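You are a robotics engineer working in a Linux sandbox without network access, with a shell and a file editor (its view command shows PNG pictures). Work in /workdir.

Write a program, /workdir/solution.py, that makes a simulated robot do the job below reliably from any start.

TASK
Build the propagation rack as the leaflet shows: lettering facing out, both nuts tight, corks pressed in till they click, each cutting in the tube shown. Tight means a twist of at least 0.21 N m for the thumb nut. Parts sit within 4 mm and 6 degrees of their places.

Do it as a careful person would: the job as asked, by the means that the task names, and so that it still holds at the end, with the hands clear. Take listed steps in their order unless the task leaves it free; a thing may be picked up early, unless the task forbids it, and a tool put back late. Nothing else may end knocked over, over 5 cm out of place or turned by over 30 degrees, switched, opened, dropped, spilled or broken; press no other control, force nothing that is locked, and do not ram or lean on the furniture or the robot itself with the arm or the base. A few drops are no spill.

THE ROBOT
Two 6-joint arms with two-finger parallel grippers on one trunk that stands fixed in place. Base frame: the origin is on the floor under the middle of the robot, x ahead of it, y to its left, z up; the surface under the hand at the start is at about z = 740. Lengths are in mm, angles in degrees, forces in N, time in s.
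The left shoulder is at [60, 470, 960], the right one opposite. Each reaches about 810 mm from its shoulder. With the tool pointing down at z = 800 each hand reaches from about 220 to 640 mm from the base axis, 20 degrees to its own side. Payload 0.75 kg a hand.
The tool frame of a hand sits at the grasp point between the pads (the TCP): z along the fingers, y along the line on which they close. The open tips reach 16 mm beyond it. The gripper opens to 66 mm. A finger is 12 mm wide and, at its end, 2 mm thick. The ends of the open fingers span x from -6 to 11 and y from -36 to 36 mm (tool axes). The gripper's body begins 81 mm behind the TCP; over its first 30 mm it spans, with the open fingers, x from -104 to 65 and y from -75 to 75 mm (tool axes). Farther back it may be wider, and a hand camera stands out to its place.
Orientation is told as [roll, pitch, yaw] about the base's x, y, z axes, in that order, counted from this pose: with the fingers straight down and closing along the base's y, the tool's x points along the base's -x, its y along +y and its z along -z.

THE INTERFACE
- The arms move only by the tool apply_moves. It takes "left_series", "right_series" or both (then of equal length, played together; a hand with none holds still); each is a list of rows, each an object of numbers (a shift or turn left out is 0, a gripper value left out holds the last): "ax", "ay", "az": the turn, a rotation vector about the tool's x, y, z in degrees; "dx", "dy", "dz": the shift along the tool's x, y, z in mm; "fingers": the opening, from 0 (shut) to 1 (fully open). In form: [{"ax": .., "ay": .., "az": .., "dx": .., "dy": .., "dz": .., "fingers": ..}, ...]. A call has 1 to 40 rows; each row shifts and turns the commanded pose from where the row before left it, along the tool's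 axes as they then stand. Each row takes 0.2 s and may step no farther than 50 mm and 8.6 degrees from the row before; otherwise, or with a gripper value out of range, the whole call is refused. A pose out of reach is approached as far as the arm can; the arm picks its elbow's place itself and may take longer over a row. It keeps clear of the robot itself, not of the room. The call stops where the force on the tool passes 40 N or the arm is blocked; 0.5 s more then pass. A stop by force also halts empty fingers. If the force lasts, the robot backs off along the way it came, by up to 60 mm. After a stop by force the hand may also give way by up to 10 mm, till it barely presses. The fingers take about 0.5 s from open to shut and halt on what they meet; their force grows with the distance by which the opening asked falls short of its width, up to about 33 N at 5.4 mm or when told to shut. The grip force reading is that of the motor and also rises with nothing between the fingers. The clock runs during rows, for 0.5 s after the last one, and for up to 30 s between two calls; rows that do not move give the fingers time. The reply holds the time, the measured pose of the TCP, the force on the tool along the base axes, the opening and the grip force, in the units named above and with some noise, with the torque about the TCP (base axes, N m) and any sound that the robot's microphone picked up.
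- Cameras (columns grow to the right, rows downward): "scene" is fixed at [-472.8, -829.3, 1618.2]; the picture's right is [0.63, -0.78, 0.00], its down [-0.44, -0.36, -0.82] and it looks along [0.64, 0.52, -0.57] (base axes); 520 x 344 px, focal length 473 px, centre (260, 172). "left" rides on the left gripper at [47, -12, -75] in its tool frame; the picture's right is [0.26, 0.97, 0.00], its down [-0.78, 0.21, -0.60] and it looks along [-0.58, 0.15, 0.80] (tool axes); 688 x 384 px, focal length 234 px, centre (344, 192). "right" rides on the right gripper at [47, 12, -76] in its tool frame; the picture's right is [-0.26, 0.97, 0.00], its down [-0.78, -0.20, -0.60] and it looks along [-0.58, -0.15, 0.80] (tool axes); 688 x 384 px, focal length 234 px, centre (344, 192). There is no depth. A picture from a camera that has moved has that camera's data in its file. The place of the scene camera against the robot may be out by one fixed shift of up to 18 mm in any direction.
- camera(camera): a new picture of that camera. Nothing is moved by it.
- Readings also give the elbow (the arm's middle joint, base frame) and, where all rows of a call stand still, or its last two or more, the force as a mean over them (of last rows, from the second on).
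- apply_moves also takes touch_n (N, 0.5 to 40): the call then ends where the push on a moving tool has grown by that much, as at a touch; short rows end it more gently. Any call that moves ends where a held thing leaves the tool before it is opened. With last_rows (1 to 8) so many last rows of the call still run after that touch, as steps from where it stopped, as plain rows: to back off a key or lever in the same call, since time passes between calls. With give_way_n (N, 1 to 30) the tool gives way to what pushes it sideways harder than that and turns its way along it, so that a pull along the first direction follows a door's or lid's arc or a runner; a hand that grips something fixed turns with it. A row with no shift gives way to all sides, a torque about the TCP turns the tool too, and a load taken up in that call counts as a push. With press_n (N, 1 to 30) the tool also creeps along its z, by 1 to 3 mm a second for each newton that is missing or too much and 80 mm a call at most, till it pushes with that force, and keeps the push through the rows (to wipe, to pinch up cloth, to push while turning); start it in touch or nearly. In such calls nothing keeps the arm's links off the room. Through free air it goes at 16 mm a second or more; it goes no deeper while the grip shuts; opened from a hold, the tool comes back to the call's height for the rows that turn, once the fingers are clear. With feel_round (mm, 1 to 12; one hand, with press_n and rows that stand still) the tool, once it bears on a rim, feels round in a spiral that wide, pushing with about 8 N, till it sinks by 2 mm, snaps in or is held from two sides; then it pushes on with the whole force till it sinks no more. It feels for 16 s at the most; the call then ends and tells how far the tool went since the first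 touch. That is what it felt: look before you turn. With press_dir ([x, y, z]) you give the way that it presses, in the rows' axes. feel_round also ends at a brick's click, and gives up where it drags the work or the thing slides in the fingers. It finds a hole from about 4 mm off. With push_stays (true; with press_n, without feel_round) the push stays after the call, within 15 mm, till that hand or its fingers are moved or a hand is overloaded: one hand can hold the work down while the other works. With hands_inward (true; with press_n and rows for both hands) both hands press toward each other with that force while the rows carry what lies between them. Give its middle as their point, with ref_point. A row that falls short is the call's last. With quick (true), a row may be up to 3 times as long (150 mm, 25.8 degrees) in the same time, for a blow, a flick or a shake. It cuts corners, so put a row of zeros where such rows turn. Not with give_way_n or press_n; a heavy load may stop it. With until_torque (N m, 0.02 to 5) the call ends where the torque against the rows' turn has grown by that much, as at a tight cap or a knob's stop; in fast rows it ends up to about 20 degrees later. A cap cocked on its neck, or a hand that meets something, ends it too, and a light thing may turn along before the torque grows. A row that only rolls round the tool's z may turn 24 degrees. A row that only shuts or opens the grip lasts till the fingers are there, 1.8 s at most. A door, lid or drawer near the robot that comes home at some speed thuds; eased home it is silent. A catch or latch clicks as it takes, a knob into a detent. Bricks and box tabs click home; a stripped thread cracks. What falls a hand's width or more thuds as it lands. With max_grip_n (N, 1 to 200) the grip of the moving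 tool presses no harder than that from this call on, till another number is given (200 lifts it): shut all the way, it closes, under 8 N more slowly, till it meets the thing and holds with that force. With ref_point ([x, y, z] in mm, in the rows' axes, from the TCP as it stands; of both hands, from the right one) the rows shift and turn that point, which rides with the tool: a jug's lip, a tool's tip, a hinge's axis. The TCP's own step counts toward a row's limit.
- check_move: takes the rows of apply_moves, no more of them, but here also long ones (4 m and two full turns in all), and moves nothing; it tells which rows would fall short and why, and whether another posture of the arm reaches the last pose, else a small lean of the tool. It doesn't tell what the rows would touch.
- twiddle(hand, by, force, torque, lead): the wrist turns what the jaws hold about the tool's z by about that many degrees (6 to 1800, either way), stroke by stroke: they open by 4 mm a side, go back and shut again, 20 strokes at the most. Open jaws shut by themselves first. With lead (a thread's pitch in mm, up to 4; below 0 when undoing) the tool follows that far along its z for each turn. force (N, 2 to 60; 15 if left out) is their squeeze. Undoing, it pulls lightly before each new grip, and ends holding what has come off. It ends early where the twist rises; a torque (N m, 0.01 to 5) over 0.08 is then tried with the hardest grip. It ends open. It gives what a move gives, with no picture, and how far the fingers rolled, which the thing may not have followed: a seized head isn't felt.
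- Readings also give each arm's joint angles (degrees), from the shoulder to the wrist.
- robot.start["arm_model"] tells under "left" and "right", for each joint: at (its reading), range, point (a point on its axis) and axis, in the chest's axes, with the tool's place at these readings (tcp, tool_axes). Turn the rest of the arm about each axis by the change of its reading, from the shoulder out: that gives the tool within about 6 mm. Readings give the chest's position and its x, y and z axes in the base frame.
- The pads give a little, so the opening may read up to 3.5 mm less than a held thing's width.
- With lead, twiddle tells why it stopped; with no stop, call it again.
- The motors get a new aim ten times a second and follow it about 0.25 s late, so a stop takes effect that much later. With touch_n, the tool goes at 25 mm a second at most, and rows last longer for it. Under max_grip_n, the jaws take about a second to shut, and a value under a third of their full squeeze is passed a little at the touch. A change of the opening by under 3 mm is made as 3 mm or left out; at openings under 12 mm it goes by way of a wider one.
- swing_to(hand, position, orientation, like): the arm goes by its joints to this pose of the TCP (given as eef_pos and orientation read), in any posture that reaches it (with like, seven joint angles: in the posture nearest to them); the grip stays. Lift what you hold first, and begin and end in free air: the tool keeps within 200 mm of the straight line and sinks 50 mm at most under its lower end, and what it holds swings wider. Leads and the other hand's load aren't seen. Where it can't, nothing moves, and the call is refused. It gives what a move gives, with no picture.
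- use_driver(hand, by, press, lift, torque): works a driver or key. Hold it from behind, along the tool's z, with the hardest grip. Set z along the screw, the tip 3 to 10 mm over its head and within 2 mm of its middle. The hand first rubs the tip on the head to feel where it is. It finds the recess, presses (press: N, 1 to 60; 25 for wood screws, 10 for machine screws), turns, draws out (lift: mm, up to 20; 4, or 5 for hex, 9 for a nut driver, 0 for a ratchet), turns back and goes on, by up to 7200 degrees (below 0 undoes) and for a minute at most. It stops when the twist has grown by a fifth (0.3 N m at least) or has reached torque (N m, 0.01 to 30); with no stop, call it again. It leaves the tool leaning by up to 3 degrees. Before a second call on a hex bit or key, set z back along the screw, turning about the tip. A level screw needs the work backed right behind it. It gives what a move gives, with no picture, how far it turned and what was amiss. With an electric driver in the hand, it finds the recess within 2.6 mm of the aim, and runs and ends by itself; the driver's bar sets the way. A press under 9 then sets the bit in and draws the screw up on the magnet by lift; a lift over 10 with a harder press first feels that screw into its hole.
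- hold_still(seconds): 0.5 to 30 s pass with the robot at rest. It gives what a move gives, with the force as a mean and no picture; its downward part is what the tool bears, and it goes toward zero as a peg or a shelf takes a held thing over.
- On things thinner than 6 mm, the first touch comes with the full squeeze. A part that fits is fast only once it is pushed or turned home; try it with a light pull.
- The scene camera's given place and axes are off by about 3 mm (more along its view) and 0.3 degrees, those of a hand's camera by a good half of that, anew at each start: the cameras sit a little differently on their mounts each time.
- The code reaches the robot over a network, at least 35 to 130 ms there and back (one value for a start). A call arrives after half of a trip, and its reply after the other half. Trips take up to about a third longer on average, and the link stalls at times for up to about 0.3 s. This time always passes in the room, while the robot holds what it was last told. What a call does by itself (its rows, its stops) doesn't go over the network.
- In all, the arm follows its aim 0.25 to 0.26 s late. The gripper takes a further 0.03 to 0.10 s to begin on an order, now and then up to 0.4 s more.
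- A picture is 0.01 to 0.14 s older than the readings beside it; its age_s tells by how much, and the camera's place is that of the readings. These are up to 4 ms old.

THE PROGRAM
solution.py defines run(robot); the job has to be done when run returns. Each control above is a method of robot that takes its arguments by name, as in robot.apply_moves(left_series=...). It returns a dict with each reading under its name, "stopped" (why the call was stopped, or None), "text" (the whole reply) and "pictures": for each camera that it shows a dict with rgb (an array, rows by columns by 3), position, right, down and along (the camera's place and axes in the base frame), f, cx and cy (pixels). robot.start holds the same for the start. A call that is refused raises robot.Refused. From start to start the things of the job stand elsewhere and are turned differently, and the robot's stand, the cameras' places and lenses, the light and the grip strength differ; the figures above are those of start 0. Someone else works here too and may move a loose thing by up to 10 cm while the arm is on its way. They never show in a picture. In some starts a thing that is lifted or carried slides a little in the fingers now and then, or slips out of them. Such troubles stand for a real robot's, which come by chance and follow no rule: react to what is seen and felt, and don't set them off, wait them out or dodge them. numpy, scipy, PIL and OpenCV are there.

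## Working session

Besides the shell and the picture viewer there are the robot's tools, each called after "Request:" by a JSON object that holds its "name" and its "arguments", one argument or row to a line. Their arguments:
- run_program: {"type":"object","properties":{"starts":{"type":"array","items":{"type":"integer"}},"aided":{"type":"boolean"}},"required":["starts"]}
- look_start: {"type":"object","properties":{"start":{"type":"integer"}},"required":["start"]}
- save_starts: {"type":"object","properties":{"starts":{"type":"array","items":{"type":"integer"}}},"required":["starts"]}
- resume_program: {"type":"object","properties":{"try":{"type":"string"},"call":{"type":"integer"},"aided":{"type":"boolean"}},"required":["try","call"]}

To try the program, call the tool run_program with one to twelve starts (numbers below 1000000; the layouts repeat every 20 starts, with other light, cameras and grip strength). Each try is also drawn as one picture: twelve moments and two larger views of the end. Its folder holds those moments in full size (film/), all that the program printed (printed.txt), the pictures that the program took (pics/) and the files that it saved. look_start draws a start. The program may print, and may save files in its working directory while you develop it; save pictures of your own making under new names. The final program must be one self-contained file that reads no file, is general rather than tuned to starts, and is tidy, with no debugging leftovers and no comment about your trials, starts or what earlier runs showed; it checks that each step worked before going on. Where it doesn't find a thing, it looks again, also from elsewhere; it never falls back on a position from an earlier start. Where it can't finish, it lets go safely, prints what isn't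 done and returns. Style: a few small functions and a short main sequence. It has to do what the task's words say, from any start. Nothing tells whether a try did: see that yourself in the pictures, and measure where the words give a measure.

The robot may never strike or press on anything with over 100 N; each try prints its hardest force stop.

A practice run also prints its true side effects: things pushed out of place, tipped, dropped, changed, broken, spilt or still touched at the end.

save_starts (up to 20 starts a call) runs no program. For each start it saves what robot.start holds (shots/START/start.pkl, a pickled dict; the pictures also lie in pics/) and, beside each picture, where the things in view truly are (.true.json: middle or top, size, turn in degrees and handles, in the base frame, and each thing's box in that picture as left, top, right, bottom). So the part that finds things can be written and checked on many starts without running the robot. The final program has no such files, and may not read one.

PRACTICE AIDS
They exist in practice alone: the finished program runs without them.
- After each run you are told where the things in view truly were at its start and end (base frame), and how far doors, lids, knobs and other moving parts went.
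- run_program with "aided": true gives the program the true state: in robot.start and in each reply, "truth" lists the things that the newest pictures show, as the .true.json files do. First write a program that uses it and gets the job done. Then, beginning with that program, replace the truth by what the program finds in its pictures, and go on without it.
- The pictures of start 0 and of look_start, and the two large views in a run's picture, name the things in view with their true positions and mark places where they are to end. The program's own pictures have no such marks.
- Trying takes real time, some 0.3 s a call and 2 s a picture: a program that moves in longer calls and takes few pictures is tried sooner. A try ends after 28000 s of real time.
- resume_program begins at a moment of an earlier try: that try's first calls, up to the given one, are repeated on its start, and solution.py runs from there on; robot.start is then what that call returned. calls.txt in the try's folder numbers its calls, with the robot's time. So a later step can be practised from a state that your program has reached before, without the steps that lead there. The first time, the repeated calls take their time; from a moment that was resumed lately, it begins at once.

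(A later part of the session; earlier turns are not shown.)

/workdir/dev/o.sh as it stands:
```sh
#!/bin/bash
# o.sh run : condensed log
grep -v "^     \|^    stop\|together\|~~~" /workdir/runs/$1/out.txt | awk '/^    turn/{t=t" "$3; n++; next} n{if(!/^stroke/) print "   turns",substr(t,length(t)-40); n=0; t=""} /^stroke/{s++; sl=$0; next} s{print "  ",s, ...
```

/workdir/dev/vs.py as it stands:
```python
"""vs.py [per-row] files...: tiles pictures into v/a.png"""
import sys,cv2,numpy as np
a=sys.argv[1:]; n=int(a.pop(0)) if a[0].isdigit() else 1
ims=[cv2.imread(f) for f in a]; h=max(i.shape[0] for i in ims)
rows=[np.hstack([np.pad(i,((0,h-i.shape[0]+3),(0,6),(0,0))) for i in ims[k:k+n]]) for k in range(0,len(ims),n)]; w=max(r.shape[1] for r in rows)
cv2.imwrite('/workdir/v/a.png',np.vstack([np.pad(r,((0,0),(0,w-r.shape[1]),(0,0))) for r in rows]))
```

View /workdir/v/a.png

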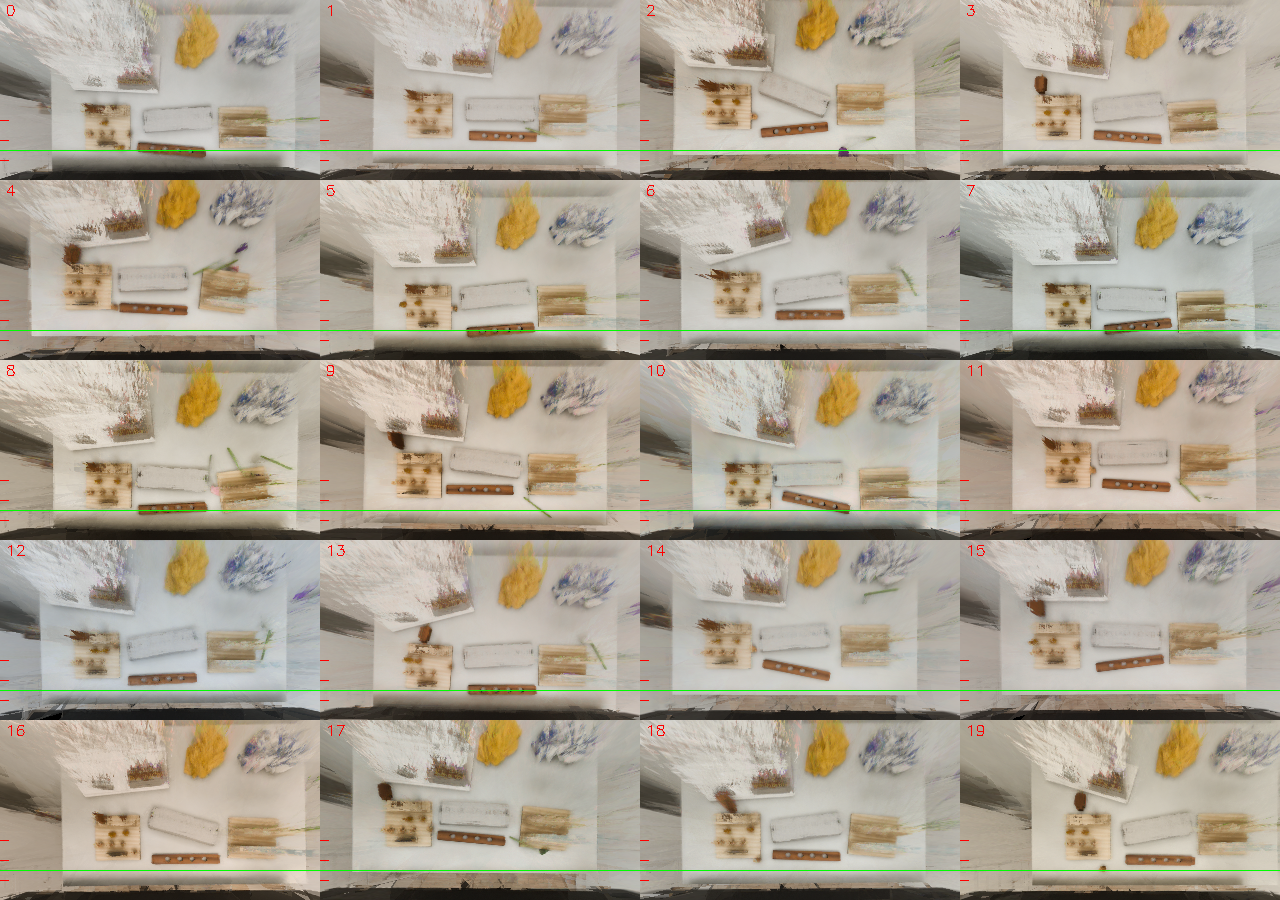

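```bash
cd /workdir; dev/o.sh 036_start205 170 | awk '/STEP purple/{p=1} p' | head -40; ls runs/036_start205/snap | tail -5; dev/o.sh 036_start219 170 | awk '/STEP thumb/{p=1} p' | head -120; ls runs/036_start219/snap | tail -22
```

```text
STEP purple cutting state 18 call 1519 t 2828
  plan purple cutting 1.18 inf
take purple cutting right lean 12.08 width 6.4
    settled 47.9 [ 0.14 -1.29 -0.    0.12  0.08  0.22]
  shut [ 0.83  0.92  1.06 -0.39  0.03 -0.25] 5.4
  slid? [-0.51 -0.11  1.28  0.54 -1.85 -0.13] 0.69
    settled 137.38 [ 0.96  0.34 -0.17  0.    0.01  0.06]
  worked 105.36 0
  worked -1.23 0
  on rack purple cutting [-0.36  0.52  0.2   0.11  0.17 -0.06]
TROUBLE purple cutting the purple cutting is not where it was
fit purple cutting [ 443.12 -158.76  850.78] 0.08 0.09 145.53 [0.09]
fit purple cutting [ 442.12 -158.21  838.98] 0.85 0.09 126.03 [0.09]
fit purple cutting [ 396.9  -314.72  842.37] 3.46 0.06 62.77 [0.06]
fit purple cutting [ 397.48 -370.89  842.89] 3.15 0.03 59.34 [0.03]
fit purple cutting [ 399.52 -426.94  842.76] 3.17 0.05 54.68 [0.05]
fit purple cutting [ 401.97 -483.02  842.73] 3.34 0.03 42.54 [0.03]
fit purple cutting [429.64 -20.15 925.64] 0.81 0.1 37.56 [0.1]
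fit purple cutting [431.98 -19.41 955.1 ] 179.2 0.14 46.78 [0.14]
fit purple cutting [729.9  -98.09 749.97] 89.51 0.14 141.4 [0.16]
fit purple cutting [723.89 -99.96 752.14] 89.31 0.14 124.39 [0.14]
fit purple cutting [418.09  62.65 858.18] 89.86 0.19 0.21 [0.19]
fit purple cutting [417.93  74.67 858.22] 89.86 0.1 0.41 [0.1]
fit purple cutting [649.37  -5.15 863.46] 179.52 0.11 113.02 [0.11]
fit purple cutting [649.38  -4.96 924.15] 179.58 0.09 60.92 [0.09]
fit purple cutting [ 396.1  -314.94  842.44] 3.03 0.06 301.66 [0.06]
fit purple cutting [ 398.41 -370.56  842.67] 3.3 0.06 290.21 [0.06]
fit purple cutting [ 398.74 -427.84  840.73] 2.94 0.05 365.62 [0.04]
fit purple cutting [ 400.36 -482.82  842.84] 2.77 0.05 272.02 [0.05]
fit purple cutting [710.29 -61.18 747.44] 87.61 0.66 199.78 [0.66]
fit purple cutting [713.8  -65.91 748.06] 87.49 0.7 183.33 [0.7]
fit purple cutting [713.63 -65.56 748.46] 87.31 0.76 245.98 [0.76]
fit purple cutting [713.08 -65.75 748.62] 87.44 0.76 239.46 [0.76]
  two relays
  plan purple cutting inf inf
TROUBLE purple cutting no grip brings the purple cutting to its place
  two relays
  plan purple cutting inf inf
TROUBLE purple cutting no grip brings the purple cutting to its place
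  two relays
056_take_purple_cutting.png
057_up_purple_cutting.png
058_amiss_purple_cutting.png
059_closer_purple_cutting.png
060_closer_purple_cutting.png
STEP thumb nut state 5 call 337 t 596
  plan thumb nut 2.8 inf
take thumb nut left lean 20.24 width 30.0
    settled 50.52 [ 0.02  0.46 -0.    0.28  0.07 -0.15]
  shut [-0.4   0.5   0.49 -0.07 -0.25  0.44] 28.8
TROUBLE thumb nut the left arm was stopped: stopped in row 9 (left hand): the held thing left the tool; the commanded pose is now the measured one
fit thumb nut [433.75 232.   755.57] 0.54 0.78 192.47 [0.79]
  plan thumb nut 2.86 inf
take thumb nut left lean 20.13 width 30.0
    settled 59.25 [-0.42  0.65  0.   -0.14  0.02 -0.02]
  shut [-0.51  0.4   0.53 -0.02 -0.33  0.17] 28.4
    settled 21.46 [-0.05  1.54  0.01 -0.24  0.1  -0.15]
  worked -0.39 0
   turns  0.12
  on rack thumb nut [-0.2  -0.4  -0.51 -0.01 -0.    5.38]
  on rack thumb nut [-0.43 -0.28 -0.77 -0.05 -0.06  5.37]
    settled 17.26 [-0.26  0.27  0.05 -0.08  0.03 -0.05]
   turns  0.1 0.15 0.23
   1 strokes, last stroke 176 lean 12.0 height 5.23 29.0
  on rack thumb nut [-0.26 -0.37 -0.98  0.02  0.02  5.37]
    settled 16.3 [ 0.36  0.28 -0.08 -0.15  0.04  0.15]
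   turns  0.11 0.17 0.25
   1 strokes, last stroke 176 lean 12.0 height 5.02 29.0
  on rack thumb nut [-0.24 -0.37 -1.31  0.06  0.04  5.37]
    settled 30.55 [ 0.27  0.42 -0.05  0.03 -0.06  0.02]
   turns  0.07 0.19 0.18
   1 strokes, last stroke 176 lean 12.0 height 4.7 28.4
  on rack thumb nut [-0.26 -0.32 -1.54  0.07  0.08  5.38]
    settled 17.67 [ 0.16  0.1  -0.03 -0.08 -0.07 -0.06]
   turns  0.13 0.18 0.21
   1 strokes, last stroke 176 lean 12.0 height 4.46 28.8
  on rack thumb nut [-0.27 -0.27 -1.8   0.1   0.11  5.38]
    settled 22.53 [-0.48  0.27  0.1  -0.08  0.04 -0.  ]
   turns  0.09 0.16 0.15
   1 strokes, last stroke 176 lean 12.0 height 4.2 29.0
  on rack thumb nut [-0.18 -0.36 -2.49  0.17  0.18  5.38]
    settled 18.09 [-0.31 -0.45  0.06  0.16  0.03  0.25]
   turns  0.11 0.17 0.2
   1 strokes, last stroke 176 lean 12.0 height 3.51 28.8
  on rack thumb nut [-0.2  -0.35 -3.04  0.18  0.16  5.38]
    settled 16.18 [ 1.07  0.01 -0.23 -0.07  0.03 -0.02]
   turns .11 0.08 0.1 0.16 0.13 0.18 0.2 0.19 0.17
   1 strokes, last stroke 176 lean 12.0 height 2.96 28.4
  on rack thumb nut [-0.12 -0.38 -3.4   0.22  0.21  5.38]
    settled 18.04 [-0.66  0.08  0.14  0.03 -0.07  0.07]
   turns 12 0.11 0.12 0.1 0.17 0.17 0.16 0.22 0.21
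   1 strokes, last stroke 176 lean 12.0 height 2.6 29.0
  on rack thumb nut [ 0.   -0.42 -3.62  0.26  0.27  5.38]
    settled 17.8 [ 0.04  0.22 -0.01 -0.05  0.03  0.17]
   turns 9 0.09 0.11 0.13 0.13 0.17 0.13 0.15 0.17
   1 strokes, last stroke 176 lean 12.0 height 2.38 29.0
  on rack thumb nut [ 0.05 -0.51 -4.58  0.27  0.22  5.39]
    settled 15.01 [ 1.36  0.15 -0.29 -0.12  0.04  0.31]
   turns 11 0.1 0.09 0.09 0.16 0.16 0.16 0.17 0.21
   1 strokes, last stroke 176 lean 12.0 height 1.43 28.4
  on rack thumb nut [ 0.24 -0.58 -4.82  0.34  0.31  5.4 ]
    settled 27.03 [-0.2   0.5   0.04 -0.08 -0.07 -0.01]
   turns 1 0.09 0.09 0.12 0.17 0.13 0.17 0.23 0.17
   1 strokes, last stroke 176 lean 12.0 height 1.18 28.8
  on rack thumb nut [ 0.47 -0.69 -4.97  0.4   0.41  5.39]
    settled 20.68 [ 1.7   0.16 -0.37  0.06  0.13  0.15]
   turns 11 0.09 0.13 0.1 0.14 0.17 0.17 0.23 0.19
   1 strokes, last stroke 176 lean 12.0 height 1.04 29.0
  on rack thumb nut [ 0.58 -0.73 -5.11  0.42  0.45  5.39]
    settled 18.43 [-0.72  0.24  0.15  0.04  0.13  0.09]
   turns  0.08 0.13 0.09 0.12 0.33 0.37 0.38 0.47
   1 strokes, last stroke 176 lean 12.0 height 0.9 28.6
STEP thumb nut state 6 call 644 t 1146
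  plan thumb nut inf 3.66
take thumb nut left lean 0.32 width 30.0
    settled 49.44 [-0.49  0.79  0.   -0.01 -0.04 -0.22]
  shut [0.5  0.66 0.67 0.12 0.27 0.09] 28.4
    settled 29.13 [-1.04  0.28  0.01 -0.18  0.07 -0.27]
  down [ 0.6  -0.92 -0.85 -0.13  0.16  0.07]
  plan thumb nut 1.79 inf
take thumb nut right lean 0.2 width 30.0
    settled 49.54 [ 0.34 -1.4   0.    0.14  0.03  0.07]
  shut [-0.18  0.14  0.15 -0.2  -0.25  0.08] 28.4
TROUBLE thumb nut the right arm was stopped: stopped in row 5 (right hand): the held thing left the tool; the commanded pose is now the measured one
fit thumb nut [333.01 -44.62 748.33] 0.27 0.0 190.06 [0.]
fit thumb nut [326.44 -87.56 748.3 ] 0.03 0.63 161.23 [0.63 0.57 0.68 0.27 0.27 0.29 0.31 0.36 0.31 0.33 0.25 0.27 0.35 0.32 0.31 0.29 0.26 0.22 0.31 0.33 0.31 0.28 0.3  
fit thumb nut [412.75 -88.89 858.13] 82.43 0.36 46.79 [0.13 0.16 0.25 0.24 0.19 0.22 0.15 0.26 0.18 0.15 0.2  0.3  0.28 0.21 0.2  0.15 0.3  0.31 0.34 0.16 0.2  0.11 0.25 
fit thumb nut [ 449.09 -101.74  856.41] 64.98 0.53 36.17 [0.28 0.38 0.35 0.42 0.37 0.27 0.36 0.32 0.41 0.41 0.46 0.41 0.3  0.42 0.38 0.29 0.39 0.35 0.32 0.19 0.32 0.19 0.
fit thumb nut [ 480.03 -116.12  852.05] 62.62 0.5 31.65 [0.34 0.35 0.29 0.2  0.19 0.25 0.19 0.41 0.51 0.47 0.43 0.43 0.41 0.31 0.29 0.24 0.24 0.41 0.32 0.29 0.31 0.24 0.4
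  plan thumb nut 1.7 inf
take thumb nut right lean 0.04 width 30.0
    settled 65.56 [-0.93 -0.47  0.    0.05 -0.02 -0.01]
  shut [-0.05 -0.24 -0.25  0.14  0.2  -0.42] 28.8
  slid? [ 0.   -0.01 -0.    0.03  0.17 -0.  ] 0.56
    settled 22.57 [ 0.54  0.86  0.   -0.06  0.28  0.05]
  worked 0.06 0
   turns  0.14
  on rack thumb nut [-0.98  0.7  -0.23 -0.02 -0.17 -2.43]
  on rack thumb nut [-0.93  0.53 -1.26  0.12 -0.11 -2.45]
    settled 22.6 [-0.12  0.58  0.   -0.14  0.17  0.02]
   turns  0.12 0.1
   1 strokes, last stroke 116 lean 0.0 height 4.73 28.8
  on rack thumb nut [-0.97  0.48 -2.3   0.24 -0.05 -2.43]
    settled 20.81 [-0.1   1.49  0.   -0.28 -0.19  0.12]
   turns  0.1 0.09
   1 strokes, last stroke 116 lean 0.0 height 3.69 28.2
  on rack thumb nut [-0.61  0.66 -5.23  0.1   0.05 -2.47]
    settled 22.55 [-0.52  0.75  0.11 -0.09 -0.07 -0.17]
   turns 19 0.19 0.26 0.23 0.2 0.21 0.17 0.15 0.19
   1 strokes, last stroke 128 lean 12.0 height 0.76 28.8
  on rack thumb nut [-0.3   0.86 -8.38 -0.03  0.16 -2.48]
    settled 21.46 [-1.   -0.95  0.22  0.09 -0.1   0.02]
   turns  0.14 0.14 0.19 0.2 0.13 0.13 0.17
   1 strokes, last stroke 116 lean 12.0 height -2.39 28.2
  on rack thumb nut [-0.04  0.67 -7.79  0.02  0.33 -2.46]
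    settled 18.54 [-0.37  0.42  0.    0.03 -0.1   0.16]
   turns  0.12 0.11 0.15 0.12 0.07
   1 strokes, last stroke 76 lean 0.0 height -1.79 28.6
  on rack thumb nut [-0.06  0.72 -8.33  0.01  0.28 -2.46]
    settled 20.28 [-0.22  0.12  0.04  0.04  0.19  0.06]
   turns  0.2 0.22 0.24 0.22 0.13 0.2 0.17
   1 strokes, last stroke 112 lean 12.0 height -2.34 28.2
  on rack thumb nut [  0.23   0.16 -10.35   0.35   0.19  -2.5 ]
TROUBLE thumb nut the thumb nut is not where it was
fit thumb nut [ 485.61 -318.57  840.12] 0.32 0.67 192.5 [0.67]
022_take_thumb_nut.png
023_closer_thumb_nut.png
024_take_thumb_nut.png
025_up_thumb_nut.png
026_seated_thumb_nut.png
027_amiss_thumb_nut.png
028_closer_thumb_nut.png
029_take_thumb_nut.png
030_up_thumb_nut.png
031_seated_thumb_nut.png
032_amiss_thumb_nut.png
033_closer_thumb_nut.png
034_take_thumb_nut.png
035_up_thumb_nut.png
036_stuck_thumb_nut.png
037_up_thumb_nut.png
038_seated_thumb_nut.png
039_closer_thumb_nut.png
040_take_thumb_nut.png
041_up_thumb_nut.png
042_amiss_thumb_nut.png
043_closer_thumb_nut.png
```

```bash
cd /workdir; python3 dev/vs.py 2 runs/036_start205/snap/05[6-9]* runs/036_start205/snap/060*; cp v/a.png v/b.png; python3 dev/vs.py 2 runs/036_start219/snap/02[5-8]* runs/036_start219/snap/03[0-3]*; grep -n "STEP purple" -A45 runs/036_start205/out.txt | cut -c1-150
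```

```text
1456:STEP purple cutting state 18 call 1519 t 2828
1457-  plan purple cutting 1.18 inf
1458-  together 
1459-     purple cutting [ 0.7  -0.35  1.01 -0.21  0.19  0.57] [0.42]
1460-take purple cutting right lean 12.08 width 6.4
1461-    settled 47.9 [ 0.14 -1.29 -0.    0.12  0.08  0.22]
1462-    stop 32 [-0.12 -1.33  0.96] -0.03
1463-    stop 20 [ 0.83 -1.18  1.48] 0.03
1464-    stop 10 [ 0.55  0.07 -0.56] 0.07
1465-    stop 4 [ 0.17 -0.32  0.42] 0.06
1466-    stop 0 [-0.29 -0.52  0.03] -0.05
1467-  shut [ 0.83  0.92  1.06 -0.39  0.03 -0.25] 5.4
1468-  together 
1469-     base [ 0.27 -0.48 -0.43  0.05  0.02 -0.07]
1470-     rail [ 0.27 -0.42  0.05  0.05  0.15  0.04]
1471-     cork [-0.5   0.34 -0.17 -0.1  -0.06 -0.  ]
1472-     purple cutting [-1.35 -0.12 -0.73  0.28 -1.44 -0.07]
1473-     shot [ 0.15 -0.33 -0.36 -0.04  0.02 -0.01] [0.23 0.38 0.39 0.21]
1474-  slid? [-0.51 -0.11  1.28  0.54 -1.85 -0.13] 0.69
1475-  together 
1476-     base [ 0.11 -0.02  0.14  0.01  0.   -0.  ]
1477-     rail [ 0.08 -0.    0.01  0.01  0.03  0.01]
1478-     cork [-0.03  0.09 -0.06 -0.05 -0.01 -0.  ]
1479-     purple cutting [-0.73 -0.18  0.35  0.37 -1.37 -0.07]
1480-     shot [ 0.08 -0.17 -0.13 -0.03 -0.01  0.  ] [0.23 0.38 0.38 0.32]
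1481-    settled 137.38 [ 0.96  0.34 -0.17  0.    0.01  0.06]
1482-    stop 137 [-1.39 -2.17  0.9 ] 0.0
1483-    stop 131 [-0.13  0.66  0.67] 0.03
1484-    stop 126 [ 0.13  0.76 -0.83] 0.0
1485-    stop 123 [-0.22  0.49 -1.73] -0.01
1486-    stop 120.5 [0.31 0.86 0.67] -0.02
1487-    stop 117.17 [-0.5   0.72 -1.5 ] 0.04
1488-    stop 111.66 [3.2  1.44 3.41] 0.06
1489-    stop 111.16 [3.03 1.3  3.91] 0.06
1490-    stop 110.66 [1.37 0.07 4.32] 0.06
1491-    stop 110.16 [0.03 0.46 4.8 ] -0.36
1492-    stop 109.66 [-1.46  1.07  5.19] -1.08
1493-    stop 109.16 [1.41 1.47 5.3 ] -0.85
1494-    stop 108.66 [0.39 0.13 5.81] 0.14
1495-    stop 108.16 [-1.89 -1.77  5.74] 2.01
1496-    stop 109.9 [-3.29 -0.97  4.27] -2.43
1497-    stop 109.4 [-2.1  -1.22  4.97] -2.41
1498-    stop 108.9 [-1.13 -0.2   5.67] -1.73
1499-    stop 108.4 [0.32 1.41 6.16] -1.08
1500-    stop 107.9 [0.4  1.18 6.56] 0.49
1501-    stop 107.4 [0.98 1.42 6.97] 1.17
```

View /workdir/v/b.png

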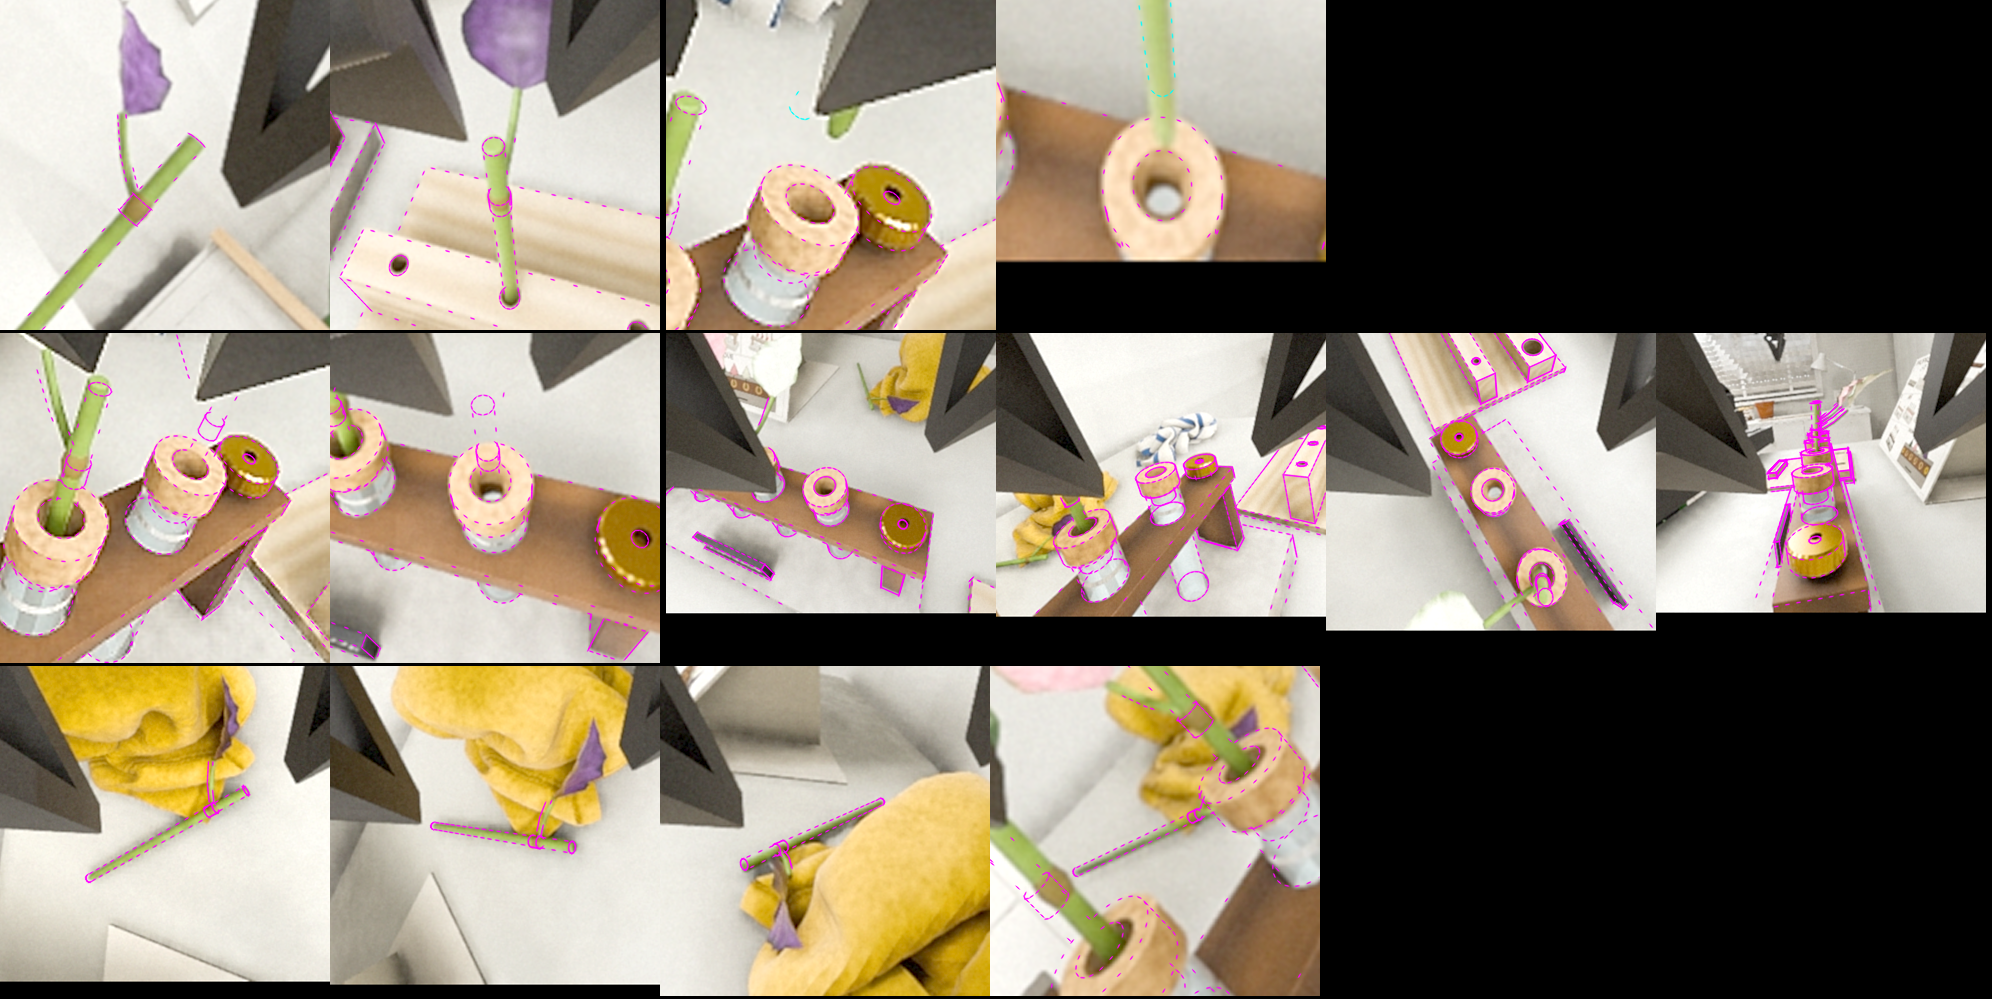

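View /workdir/v/a.png

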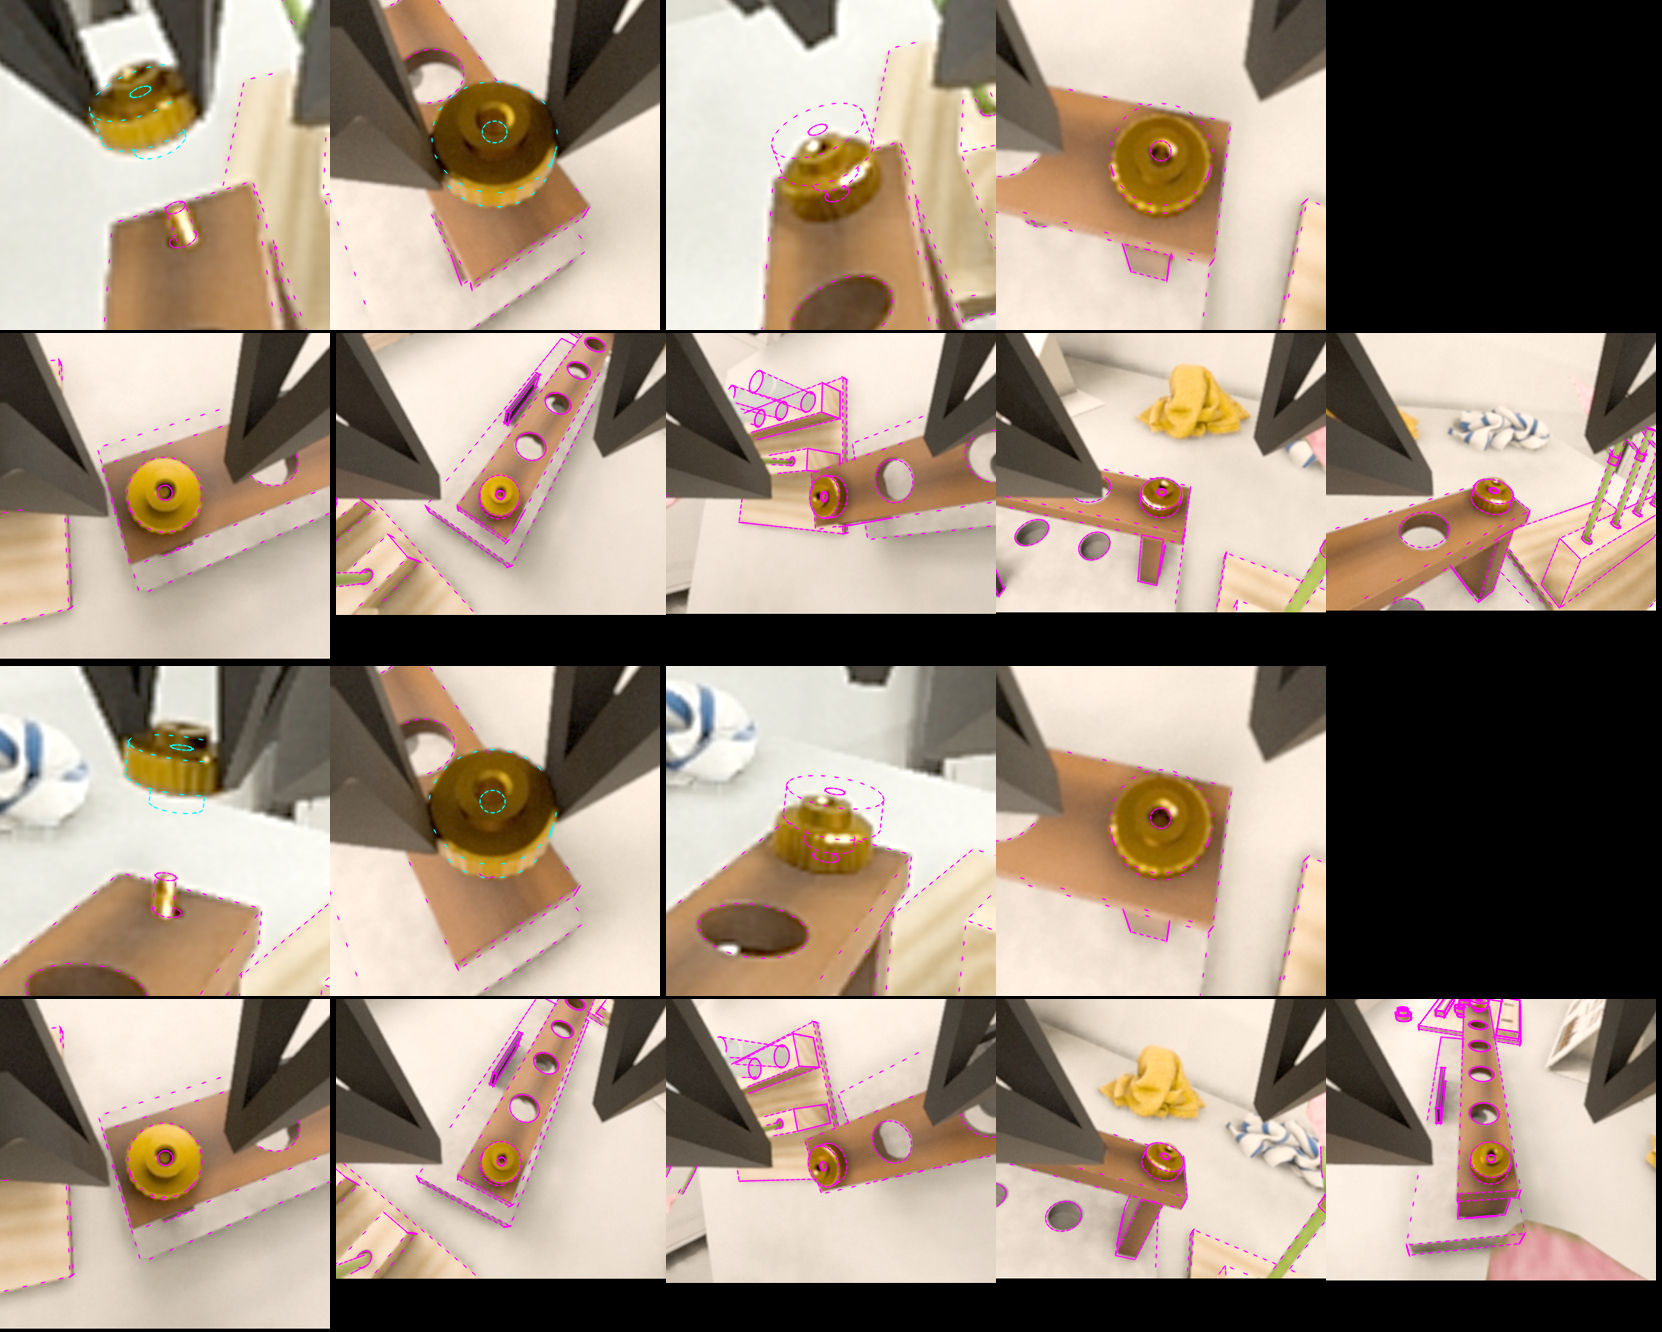

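```bash
cd /workdir; cat src/50_find.py; cat src/10_solids.py | sed -n 45,91p
```

```text
# ---------------------------------------------------------------- finding the things

TABLE_AREA = np.array([[150.0, -760.0], [790.0, 640.0]])
LIES_FLAT = {BASE: (0, 26.5), RAIL: (12, 12), PARTS_TRAY: (8.7, 8.7), PLANT_TRAY: (8.3, 8.3)}  # top face: z, height
ENOUGH = {BASE: .36, RAIL: .42, PARTS_TRAY: .23, PLANT_TRAY: .23, PLATE: .35, UPRIGHT: .38, NUT: .38, STOPPER: .38,
          TUBE: .25, CUTTING: .36}    # the least match of a thing that is where it is expected
CLEARLY = 0.25     # so much more leaves no doubt


def votes(shots, tone, points):
    """For each point of a grid, the share of the pictures that show this tone there."""
    flat = np.ascontiguousarray(points, np.float32).reshape(-1, points.shape[-2], 3)
    tally = np.zeros(flat.shape[:2] + (2,), np.float32)
    for shot in shots:
        lens = np.array([[shot.f, 0, shot.centre[0] + .5], [0, shot.f, shot.centre[1] + .5], [0, 0, 1]])
        u, v, depth = cv2.split(cv2.transform(flat, lens @ inv(shot.pose)[:3]))
        depth = np.maximum(depth, 1)
        tally += cv2.remap(shot.layers(tone), u / depth, v / depth, cv2.INTER_LINEAR) * np.minimum(250 / depth, 1)[..., None] ** 2
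    return (tally[..., 0] / (tally[..., 1] + 50)).reshape(points.shape[:-1])


def probes(shape):
    """Points of a shape that should show its tone, and points around it that should not."""
    if shape is BASE:
        rims = shape.edges[~shape.edges[:, 3].any(1)][::2]
        inward = unit(np.cross(Z, rims[:, 1]))
        return rims[:, 0] + 3 * inward, rims[:, 0] - 7 * inward
    points = RANDOM.uniform(shape.skin.min(0) - 11, shape.skin.max(0) + 11, (9000, 3))
    if shape in LIES_FLAT:
        points[:, 2] = LIES_FLAT[shape][0] - 2
    depth = distances(shape.solids[:1 if shape is CUTTING else 2], points).min(1)
    return points[(depth < -1) & (depth > -12)][:70], points[(depth > 5) & (depth < 11)][:80]


def guess(shape, volume, origin):
    """The pose that best puts the shape where the votes are."""
    core, shell = probes(shape)
    flat, centre = shape in LIES_FLAT, core.mean(0)
    smooth = ndimage.gaussian_filter(volume, 0.6)

    def scores(poses):
        cells = ((put(poses, np.vstack([core, shell])) - origin) / 3).round().astype(int)
        found = smooth[tuple(np.moveaxis(cells.clip(0, np.array(smooth.shape) - 1), -1, 0))] * (flat | (cells[..., 2] >= 0))
        return found[..., :len(core)].mean(-1) - found[..., len(core):].mean(-1)

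    def shaken(poses, reach, angle):
        turns = RANDOM.normal(0, angle, poses.shape[:-2] + (3,)) * [not flat, not flat, 1]
        change = np.tile(np.eye(4), poses.shape[:-2] + (1, 1))
        change[..., :3, :3] = Rotation.from_rotvec(turns.reshape(-1, 3), degrees=True).as_matrix().reshape(turns.shape + (3,))
        change[..., :3, 3] = RANDOM.normal(0, reach, turns.shape) * [1, 1, not flat]
        return poses @ shift(*centre) @ change @ shift(*-centre)

    count, patches = 12000, ndimage.label(volume >= 0.45 * volume.max())[0]
    chance = 1 / (np.bincount(patches.ravel())[patches[patches > 0]] + np.ptp(core, axis=0).max() * 8)
    spots = RANDOM.choice(np.argwhere(patches) * 3 + origin, count, p=chance / chance.sum())
    poses = spin(2, RANDOM.uniform(0, 360, count))
    if not flat:
        lean = np.where(RANDOM.random(count) < 0.8, RANDOM.normal(90, 15, count), RANDOM.uniform(0, 180, count))
        poses = poses @ spin(0, lean) @ spin(2, RANDOM.uniform(0, 360, count))
    poses[:, :3, 3] = spots - np.einsum("nij,nj->ni", poses[:, :3, :3], RANDOM.choice(core, count))
    poses = poses[np.argsort(-np.concatenate([scores(some) for some in np.split(poses, 12)]))[:50]]
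    for reach in (8, 6, 4, 3, 2, 1.5, 1, 1, .6):
        tries = shaken(np.repeat(poses[:, None], 30, 1), reach, np.degrees(reach / np.ptp(core, axis=0).max() * 1.5))
        tries[:, 0] = poses
        poses = tries[np.arange(len(poses)), scores(tries).argmax(1)]
    if flat:
        poses[:, 2, 3] = TABLE + LIES_FLAT[shape][1] - LIES_FLAT[shape][0]
    return poses[scores(poses).argmax()]


def squared(pose, shape):
    """The pose, tipped about the shape's middle till its most upright axis is plumb."""
    up, middle = pose[2, :3], shape.skin.mean(0)
    axis = np.eye(3)[abs(up).argmax()] * np.sign(up[abs(up).argmax()])
    turn = unit(np.cross(axis, up)) * np.degrees(np.arccos(min(axis @ up, 1)))
    return pose @ nudge(np.r_[middle, turn]) @ shift(*-middle)


def dropped(world, shape, pose):
    """The pose, raised or lowered a little till the shape rests on what is under it."""
    poses = np.array([shift(z=z) @ pose for z in range(-12, 13)])
    free = gaps(carried(poses, shape.balls()), [thing for thing in world.but() if thing.shape in LIES_FLAT]) > -0.5
    return poses[free.argmax()] if free.any() else pose


def leafy(poses, shots):
    """How well the pictures show the ends of the stem, the leaf and its stalk, for each pose of a cutting."""
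    leaf = np.max([votes(shots, tone, put(poses, LEAF)).mean(1) for tone in (GREEN, PINK, PURPLE)], 0)
    ends = votes(shots, STEM, put(poses, np.outer([5, 9, 160, 164, -2, -6, 171, 175], Z))) @ np.repeat([1, -1], 4) / 4
    sunk = TABLE - put(poses, CUTTING.skin)[..., 2].min(1)
    return votes(shots, STEM, put(poses, STALK)).mean(1) + leaf + ends - ramp(sunk, 4, 20)


def variants(world, thing, pose, shots):
    """The poses that look much like this one from afar."""
    def flipped(z):
        return pose @ shift(z=z) @ spin(0, 180) @ shift(z=-z)

    shape = thing.shape
    if shape in (PARTS_TRAY, PLANT_TRAY):
        return list(pose @ spin(2, np.arange(0, 360, 90)))
    if shape is BASE:
        return [pose @ shift(x, 12) @ spin(2, angle) @ shift(y=-12) for x in (0, -60, 60) for angle in (0, 180)]
    if shape in (NUT, STOPPER):
        middle = shape.skin.mean(0)
        axes = [Z, -Z, Z + pose[:3, 2] * np.sign(pose[2, 2])] + list(ring(1, 0.45)) + list(ring(1, 0))
        return [dropped(world, shape, frame(put(pose, middle), axis) @ shift(*-middle)) for axis in axes]
    if shape is CUTTING:
        pose = best_fit(world, thing, [pose], shots).pose
        poses = np.vstack([way @ shift(z=z) @ spin(2, np.arange(0, 360, 6)) for way in (pose, flipped(85)) for z in range(-60, 61, 3)])
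        return [poses[leafy(poses, shots).argmax()]]
    if shape is UPRIGHT:
        return [way @ shift(z=z) for way in (pose, flipped(24), squared(pose, shape), squared(flipped(24), shape)) for z in (0, -6, 6)]
    return [pose, squared(pose, shape)]


def clear_views(shots, points, count):
    """The pictures that show the most of these points from nearest."""
    def worth(shot):
        pixels = shot.pixels(points)
        inside = shot.inside(pixels)
        cells = pixels[inside].astype(int) // 8
        return ((1 - shot.covered[cells[:, 1], cells[:, 0]]) / norm(points[inside] - shot.eye, axis=1)).sum()
    return sorted(shots, key=worth, reverse=True)[:count]


def play_of(shape, pose, loose):
    """The pivot and the spread for a shape that lies or stands near this pose."""
    plumb = shape in (NUT, STOPPER) and abs(pose[2, 2]) > 0.999
    lean = 0.3 if plumb else np.degrees(3.7 / np.ptp(shape.skin, axis=0).max()) * loose
    spread = ([2.5 * loose, 2.5 * loose, 1.5, .3, .3, 1.2 * loose] if shape in LIES_FLAT
              else [2 * loose] * 3 + [lean, lean, 3 * loose * (shape in (PLATE, UPRIGHT, CUTTING))])
    return pose @ shift(z=shape.skin[:, 2].mean()), spread


def best_fit(world, thing, poses, shots):
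    """Fits the thing from each of these poses, till one leaves no doubt, and refines the best."""
    def fitted(pose, loose):
        pivot, spread = play_of(thing.shape, pose, loose)
        return Fit(thing.shape, pose, clear_views(shots, put(pose, thing.shape.skin[::3]), 7), spread, world.but(thing), pivot)

    fits = []
    for pose in poses:
        fits.append(fitted(pose, 1.3))
        if thing.shape in (NUT, STOPPER) and fits[-1].match > 0.7:
            break
    best = fitted(max(fits, key=lambda fit: fit.match + 0.08 * (tilt(fit.pose) < 2)).pose, 0.6)
    sunk = TABLE - put(best.pose, thing.shape.skin[:100])[:, 2].min()
    best.pose = shift(z=max(sunk, 0) * (thing.shape not in LIES_FLAT)) @ best.pose
    rests = gaps(carried(best.pose, thing.shape.balls()), world.but(thing, *world.of(LEAFLET))) < 9
    best.margin = best.match * ramp(best.seen, 10, 60) * rests - ENOUGH[thing.shape]
    note("fit", thing.name, put(best.pose, thing.shape.skin.mean(0)), tilt(best.pose), best.match, best.seen, np.array([f.match for f in fits]))
    return best


def search(world, things, shots, area, top):
    """Looks for these things, all of one shape, in an area of the table and up to some height above it."""
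    shape = things[0].shape
    heights = [TABLE + LIES_FLAT[shape][1]] if shape in LIES_FLAT else np.arange(TABLE + 1, TABLE + top, 3)
    axes = [np.float32(axis) for axis in (*[np.arange(*ends, 3) for ends in area.T], heights)]
    grid = np.stack(np.meshgrid(*axes, indexing="ij"), -1)
    tone = SHADE if shape is BASE else shape.tones[0]
    volume = np.stack([votes(shots, tone, layer) for layer in np.moveaxis(grid, 2, 0)], -1)

    def rub_out(other, pose):
        margin = 8 if other in (LEAFLET, RAIL) else 3 if shape.tones[0] in other.tones else -1
        ends = put(pose, other.skin)[:, :2]
        strong = (volume > 0.1) & ((grid[:, :, :1, :2] > ends.min(0) - 15) & (grid[:, :, :1, :2] < ends.max(0) + 15)).all(-1)
        clear = distances(placed(other.solids, pose), grid[strong]).min(1) > margin
        if other is shape and shape not in LIES_FLAT:
            clear &= cdist(grid[strong][:, :2], put(pose, shape.skin)[::2, :2]).min(1) > 9
        volume[strong] *= clear

    for other in world.but():
        if not other.arm:
            rub_out(other.shape, other.pose)
    fits = []
    while len(fits) < len(things) + 3 and sum(fit.margin > CLEARLY for fit in fits) < len(things) and volume.max() > 0.2:
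        pose = guess(shape, volume, grid[0, 0, 0])
        fit = best_fit(world, things[0], variants(world, things[0], pose, shots), shots)
        if shape not in LIES_FLAT:
            rub_out(shape, fit.pose if fit.margin > 0 else pose)
        fits.append(fit)
    for fit in sorted(fits, key=lambda fit: -fit.margin):
        free = [thing for thing in things if thing.pose is None]
        if free and fit.margin > 0 and not overlaps(world, shape, fit.pose):
            free[0].pose, free[0].margin = fit.pose, fit.margin


def overlaps(world, shape, pose):
    """Whether another thing of this shape is known to be there."""
    middle = put(pose, shape.skin[::3]).mean(0)
    return any(other.shape is shape and norm(other.points().mean(0) - middle) < 20 for other in world.but())
    return np.linspace(start, end, count)


def carried(poses, spheres):
    centres = put(poses, spheres[:, :3])
    return np.concatenate([centres, np.broadcast_to(spheres[:, 3:], centres.shape[:-1] + (1,))], -1)


def ball_gaps(some, others):
    """The least gap from each set of spheres to the other spheres."""
    apart = cdist(some[..., :3].reshape(-1, 3), others[:, :3]) - others[:, 3]
    return (apart.min(1).reshape(some.shape[:-1]) - some[..., 3]).min(-1)


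# One finger, with y counted from its pad; then the rest of the hand; both in tool axes.
FINGER_SOLIDS = [
    hull(np.vstack([corners((-3, 7), (0, 2), (17,)), corners((19,), (6, 21), (-40,)),
                    corners((-31,), (9, 24), (-55,)), corners((20,), (8, 24), (-60,))])),
    hull(np.vstack([ring(9, y, 8, 19.5, -51.5) for y in (7, 25)])[:, [0, 2, 1]]),
    hull(corners((-24, 21), (9, 24), (-81, -58)))]
HAND_SOLIDS = [hull(corners((-22, 22), (-75, 75), (-106, -83))), hull(corners((-25, 30), (-24, 24), (-200, -106))),
               hull(corners((-112, -62), (-22, 22), (-136, -96)))]
FINGER_BALLS = np.vstack([
    [[-1.5, 1, 15.5, 1.5], [2, 1, 15.5, 1.5], [5.5, 1, 15.5, 1.5]],
    *[np.c_[x, y, z, r] for z, y, r, low, high in [
        ([11.5] * 3, [2.2] * 3, [2.2] * 3, -3, 6), ([6] * 3, [3.2] * 3, [3] * 3, -4.5, 6.5),
        ([-1] * 3, [4.5] * 3, [4] * 3, -6, 7), ([-10] * 3, [6.5] * 3, [5] * 3, -9, 8),
        ([-21] * 3, [9] * 3, [6.5] * 3, -12, 9), ([-35] * 3, [12] * 3, [8] * 3, -16, 11),
        ([-52] * 3, [16] * 3, [11] * 3, -21, 18)] for x in [np.linspace(low, high, 3)]],
    balls((-12, 17, -71, 14), (10, 17, -71, 14), 2)])
HAND_BALLS = np.vstack([
    balls((-10, -62, -95, 16), (-10, 62, -95, 16), 7), balls((10, -62, -95, 16), (10, 62, -95, 16), 7),
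    np.c_[corners((-96,), (-11, 11), (-110,)), [15] * 2], np.c_[corners((-76,), (-11, 11), (-122,)), [15] * 2],
    [[-102, 0, -122, 18], [-48, 0, -130, 18], [51, -12, -79, 15], [51, 12, -79, 15]],
    balls((0, 0, -130, 33), (0, 0, -205, 38), 3)])


def hand_solids(width):
    finger = placed(FINGER_SOLIDS, shift(y=width / 2))
    return finger + [planes * [1, -1, 1, 1] for planes in finger] + HAND_SOLIDS


def hand_balls(width):
    finger = FINGER_BALLS + [0, width / 2, 0, 0]
    return np.vstack([finger, finger * [1, -1, 1, 1], HAND_BALLS])
```

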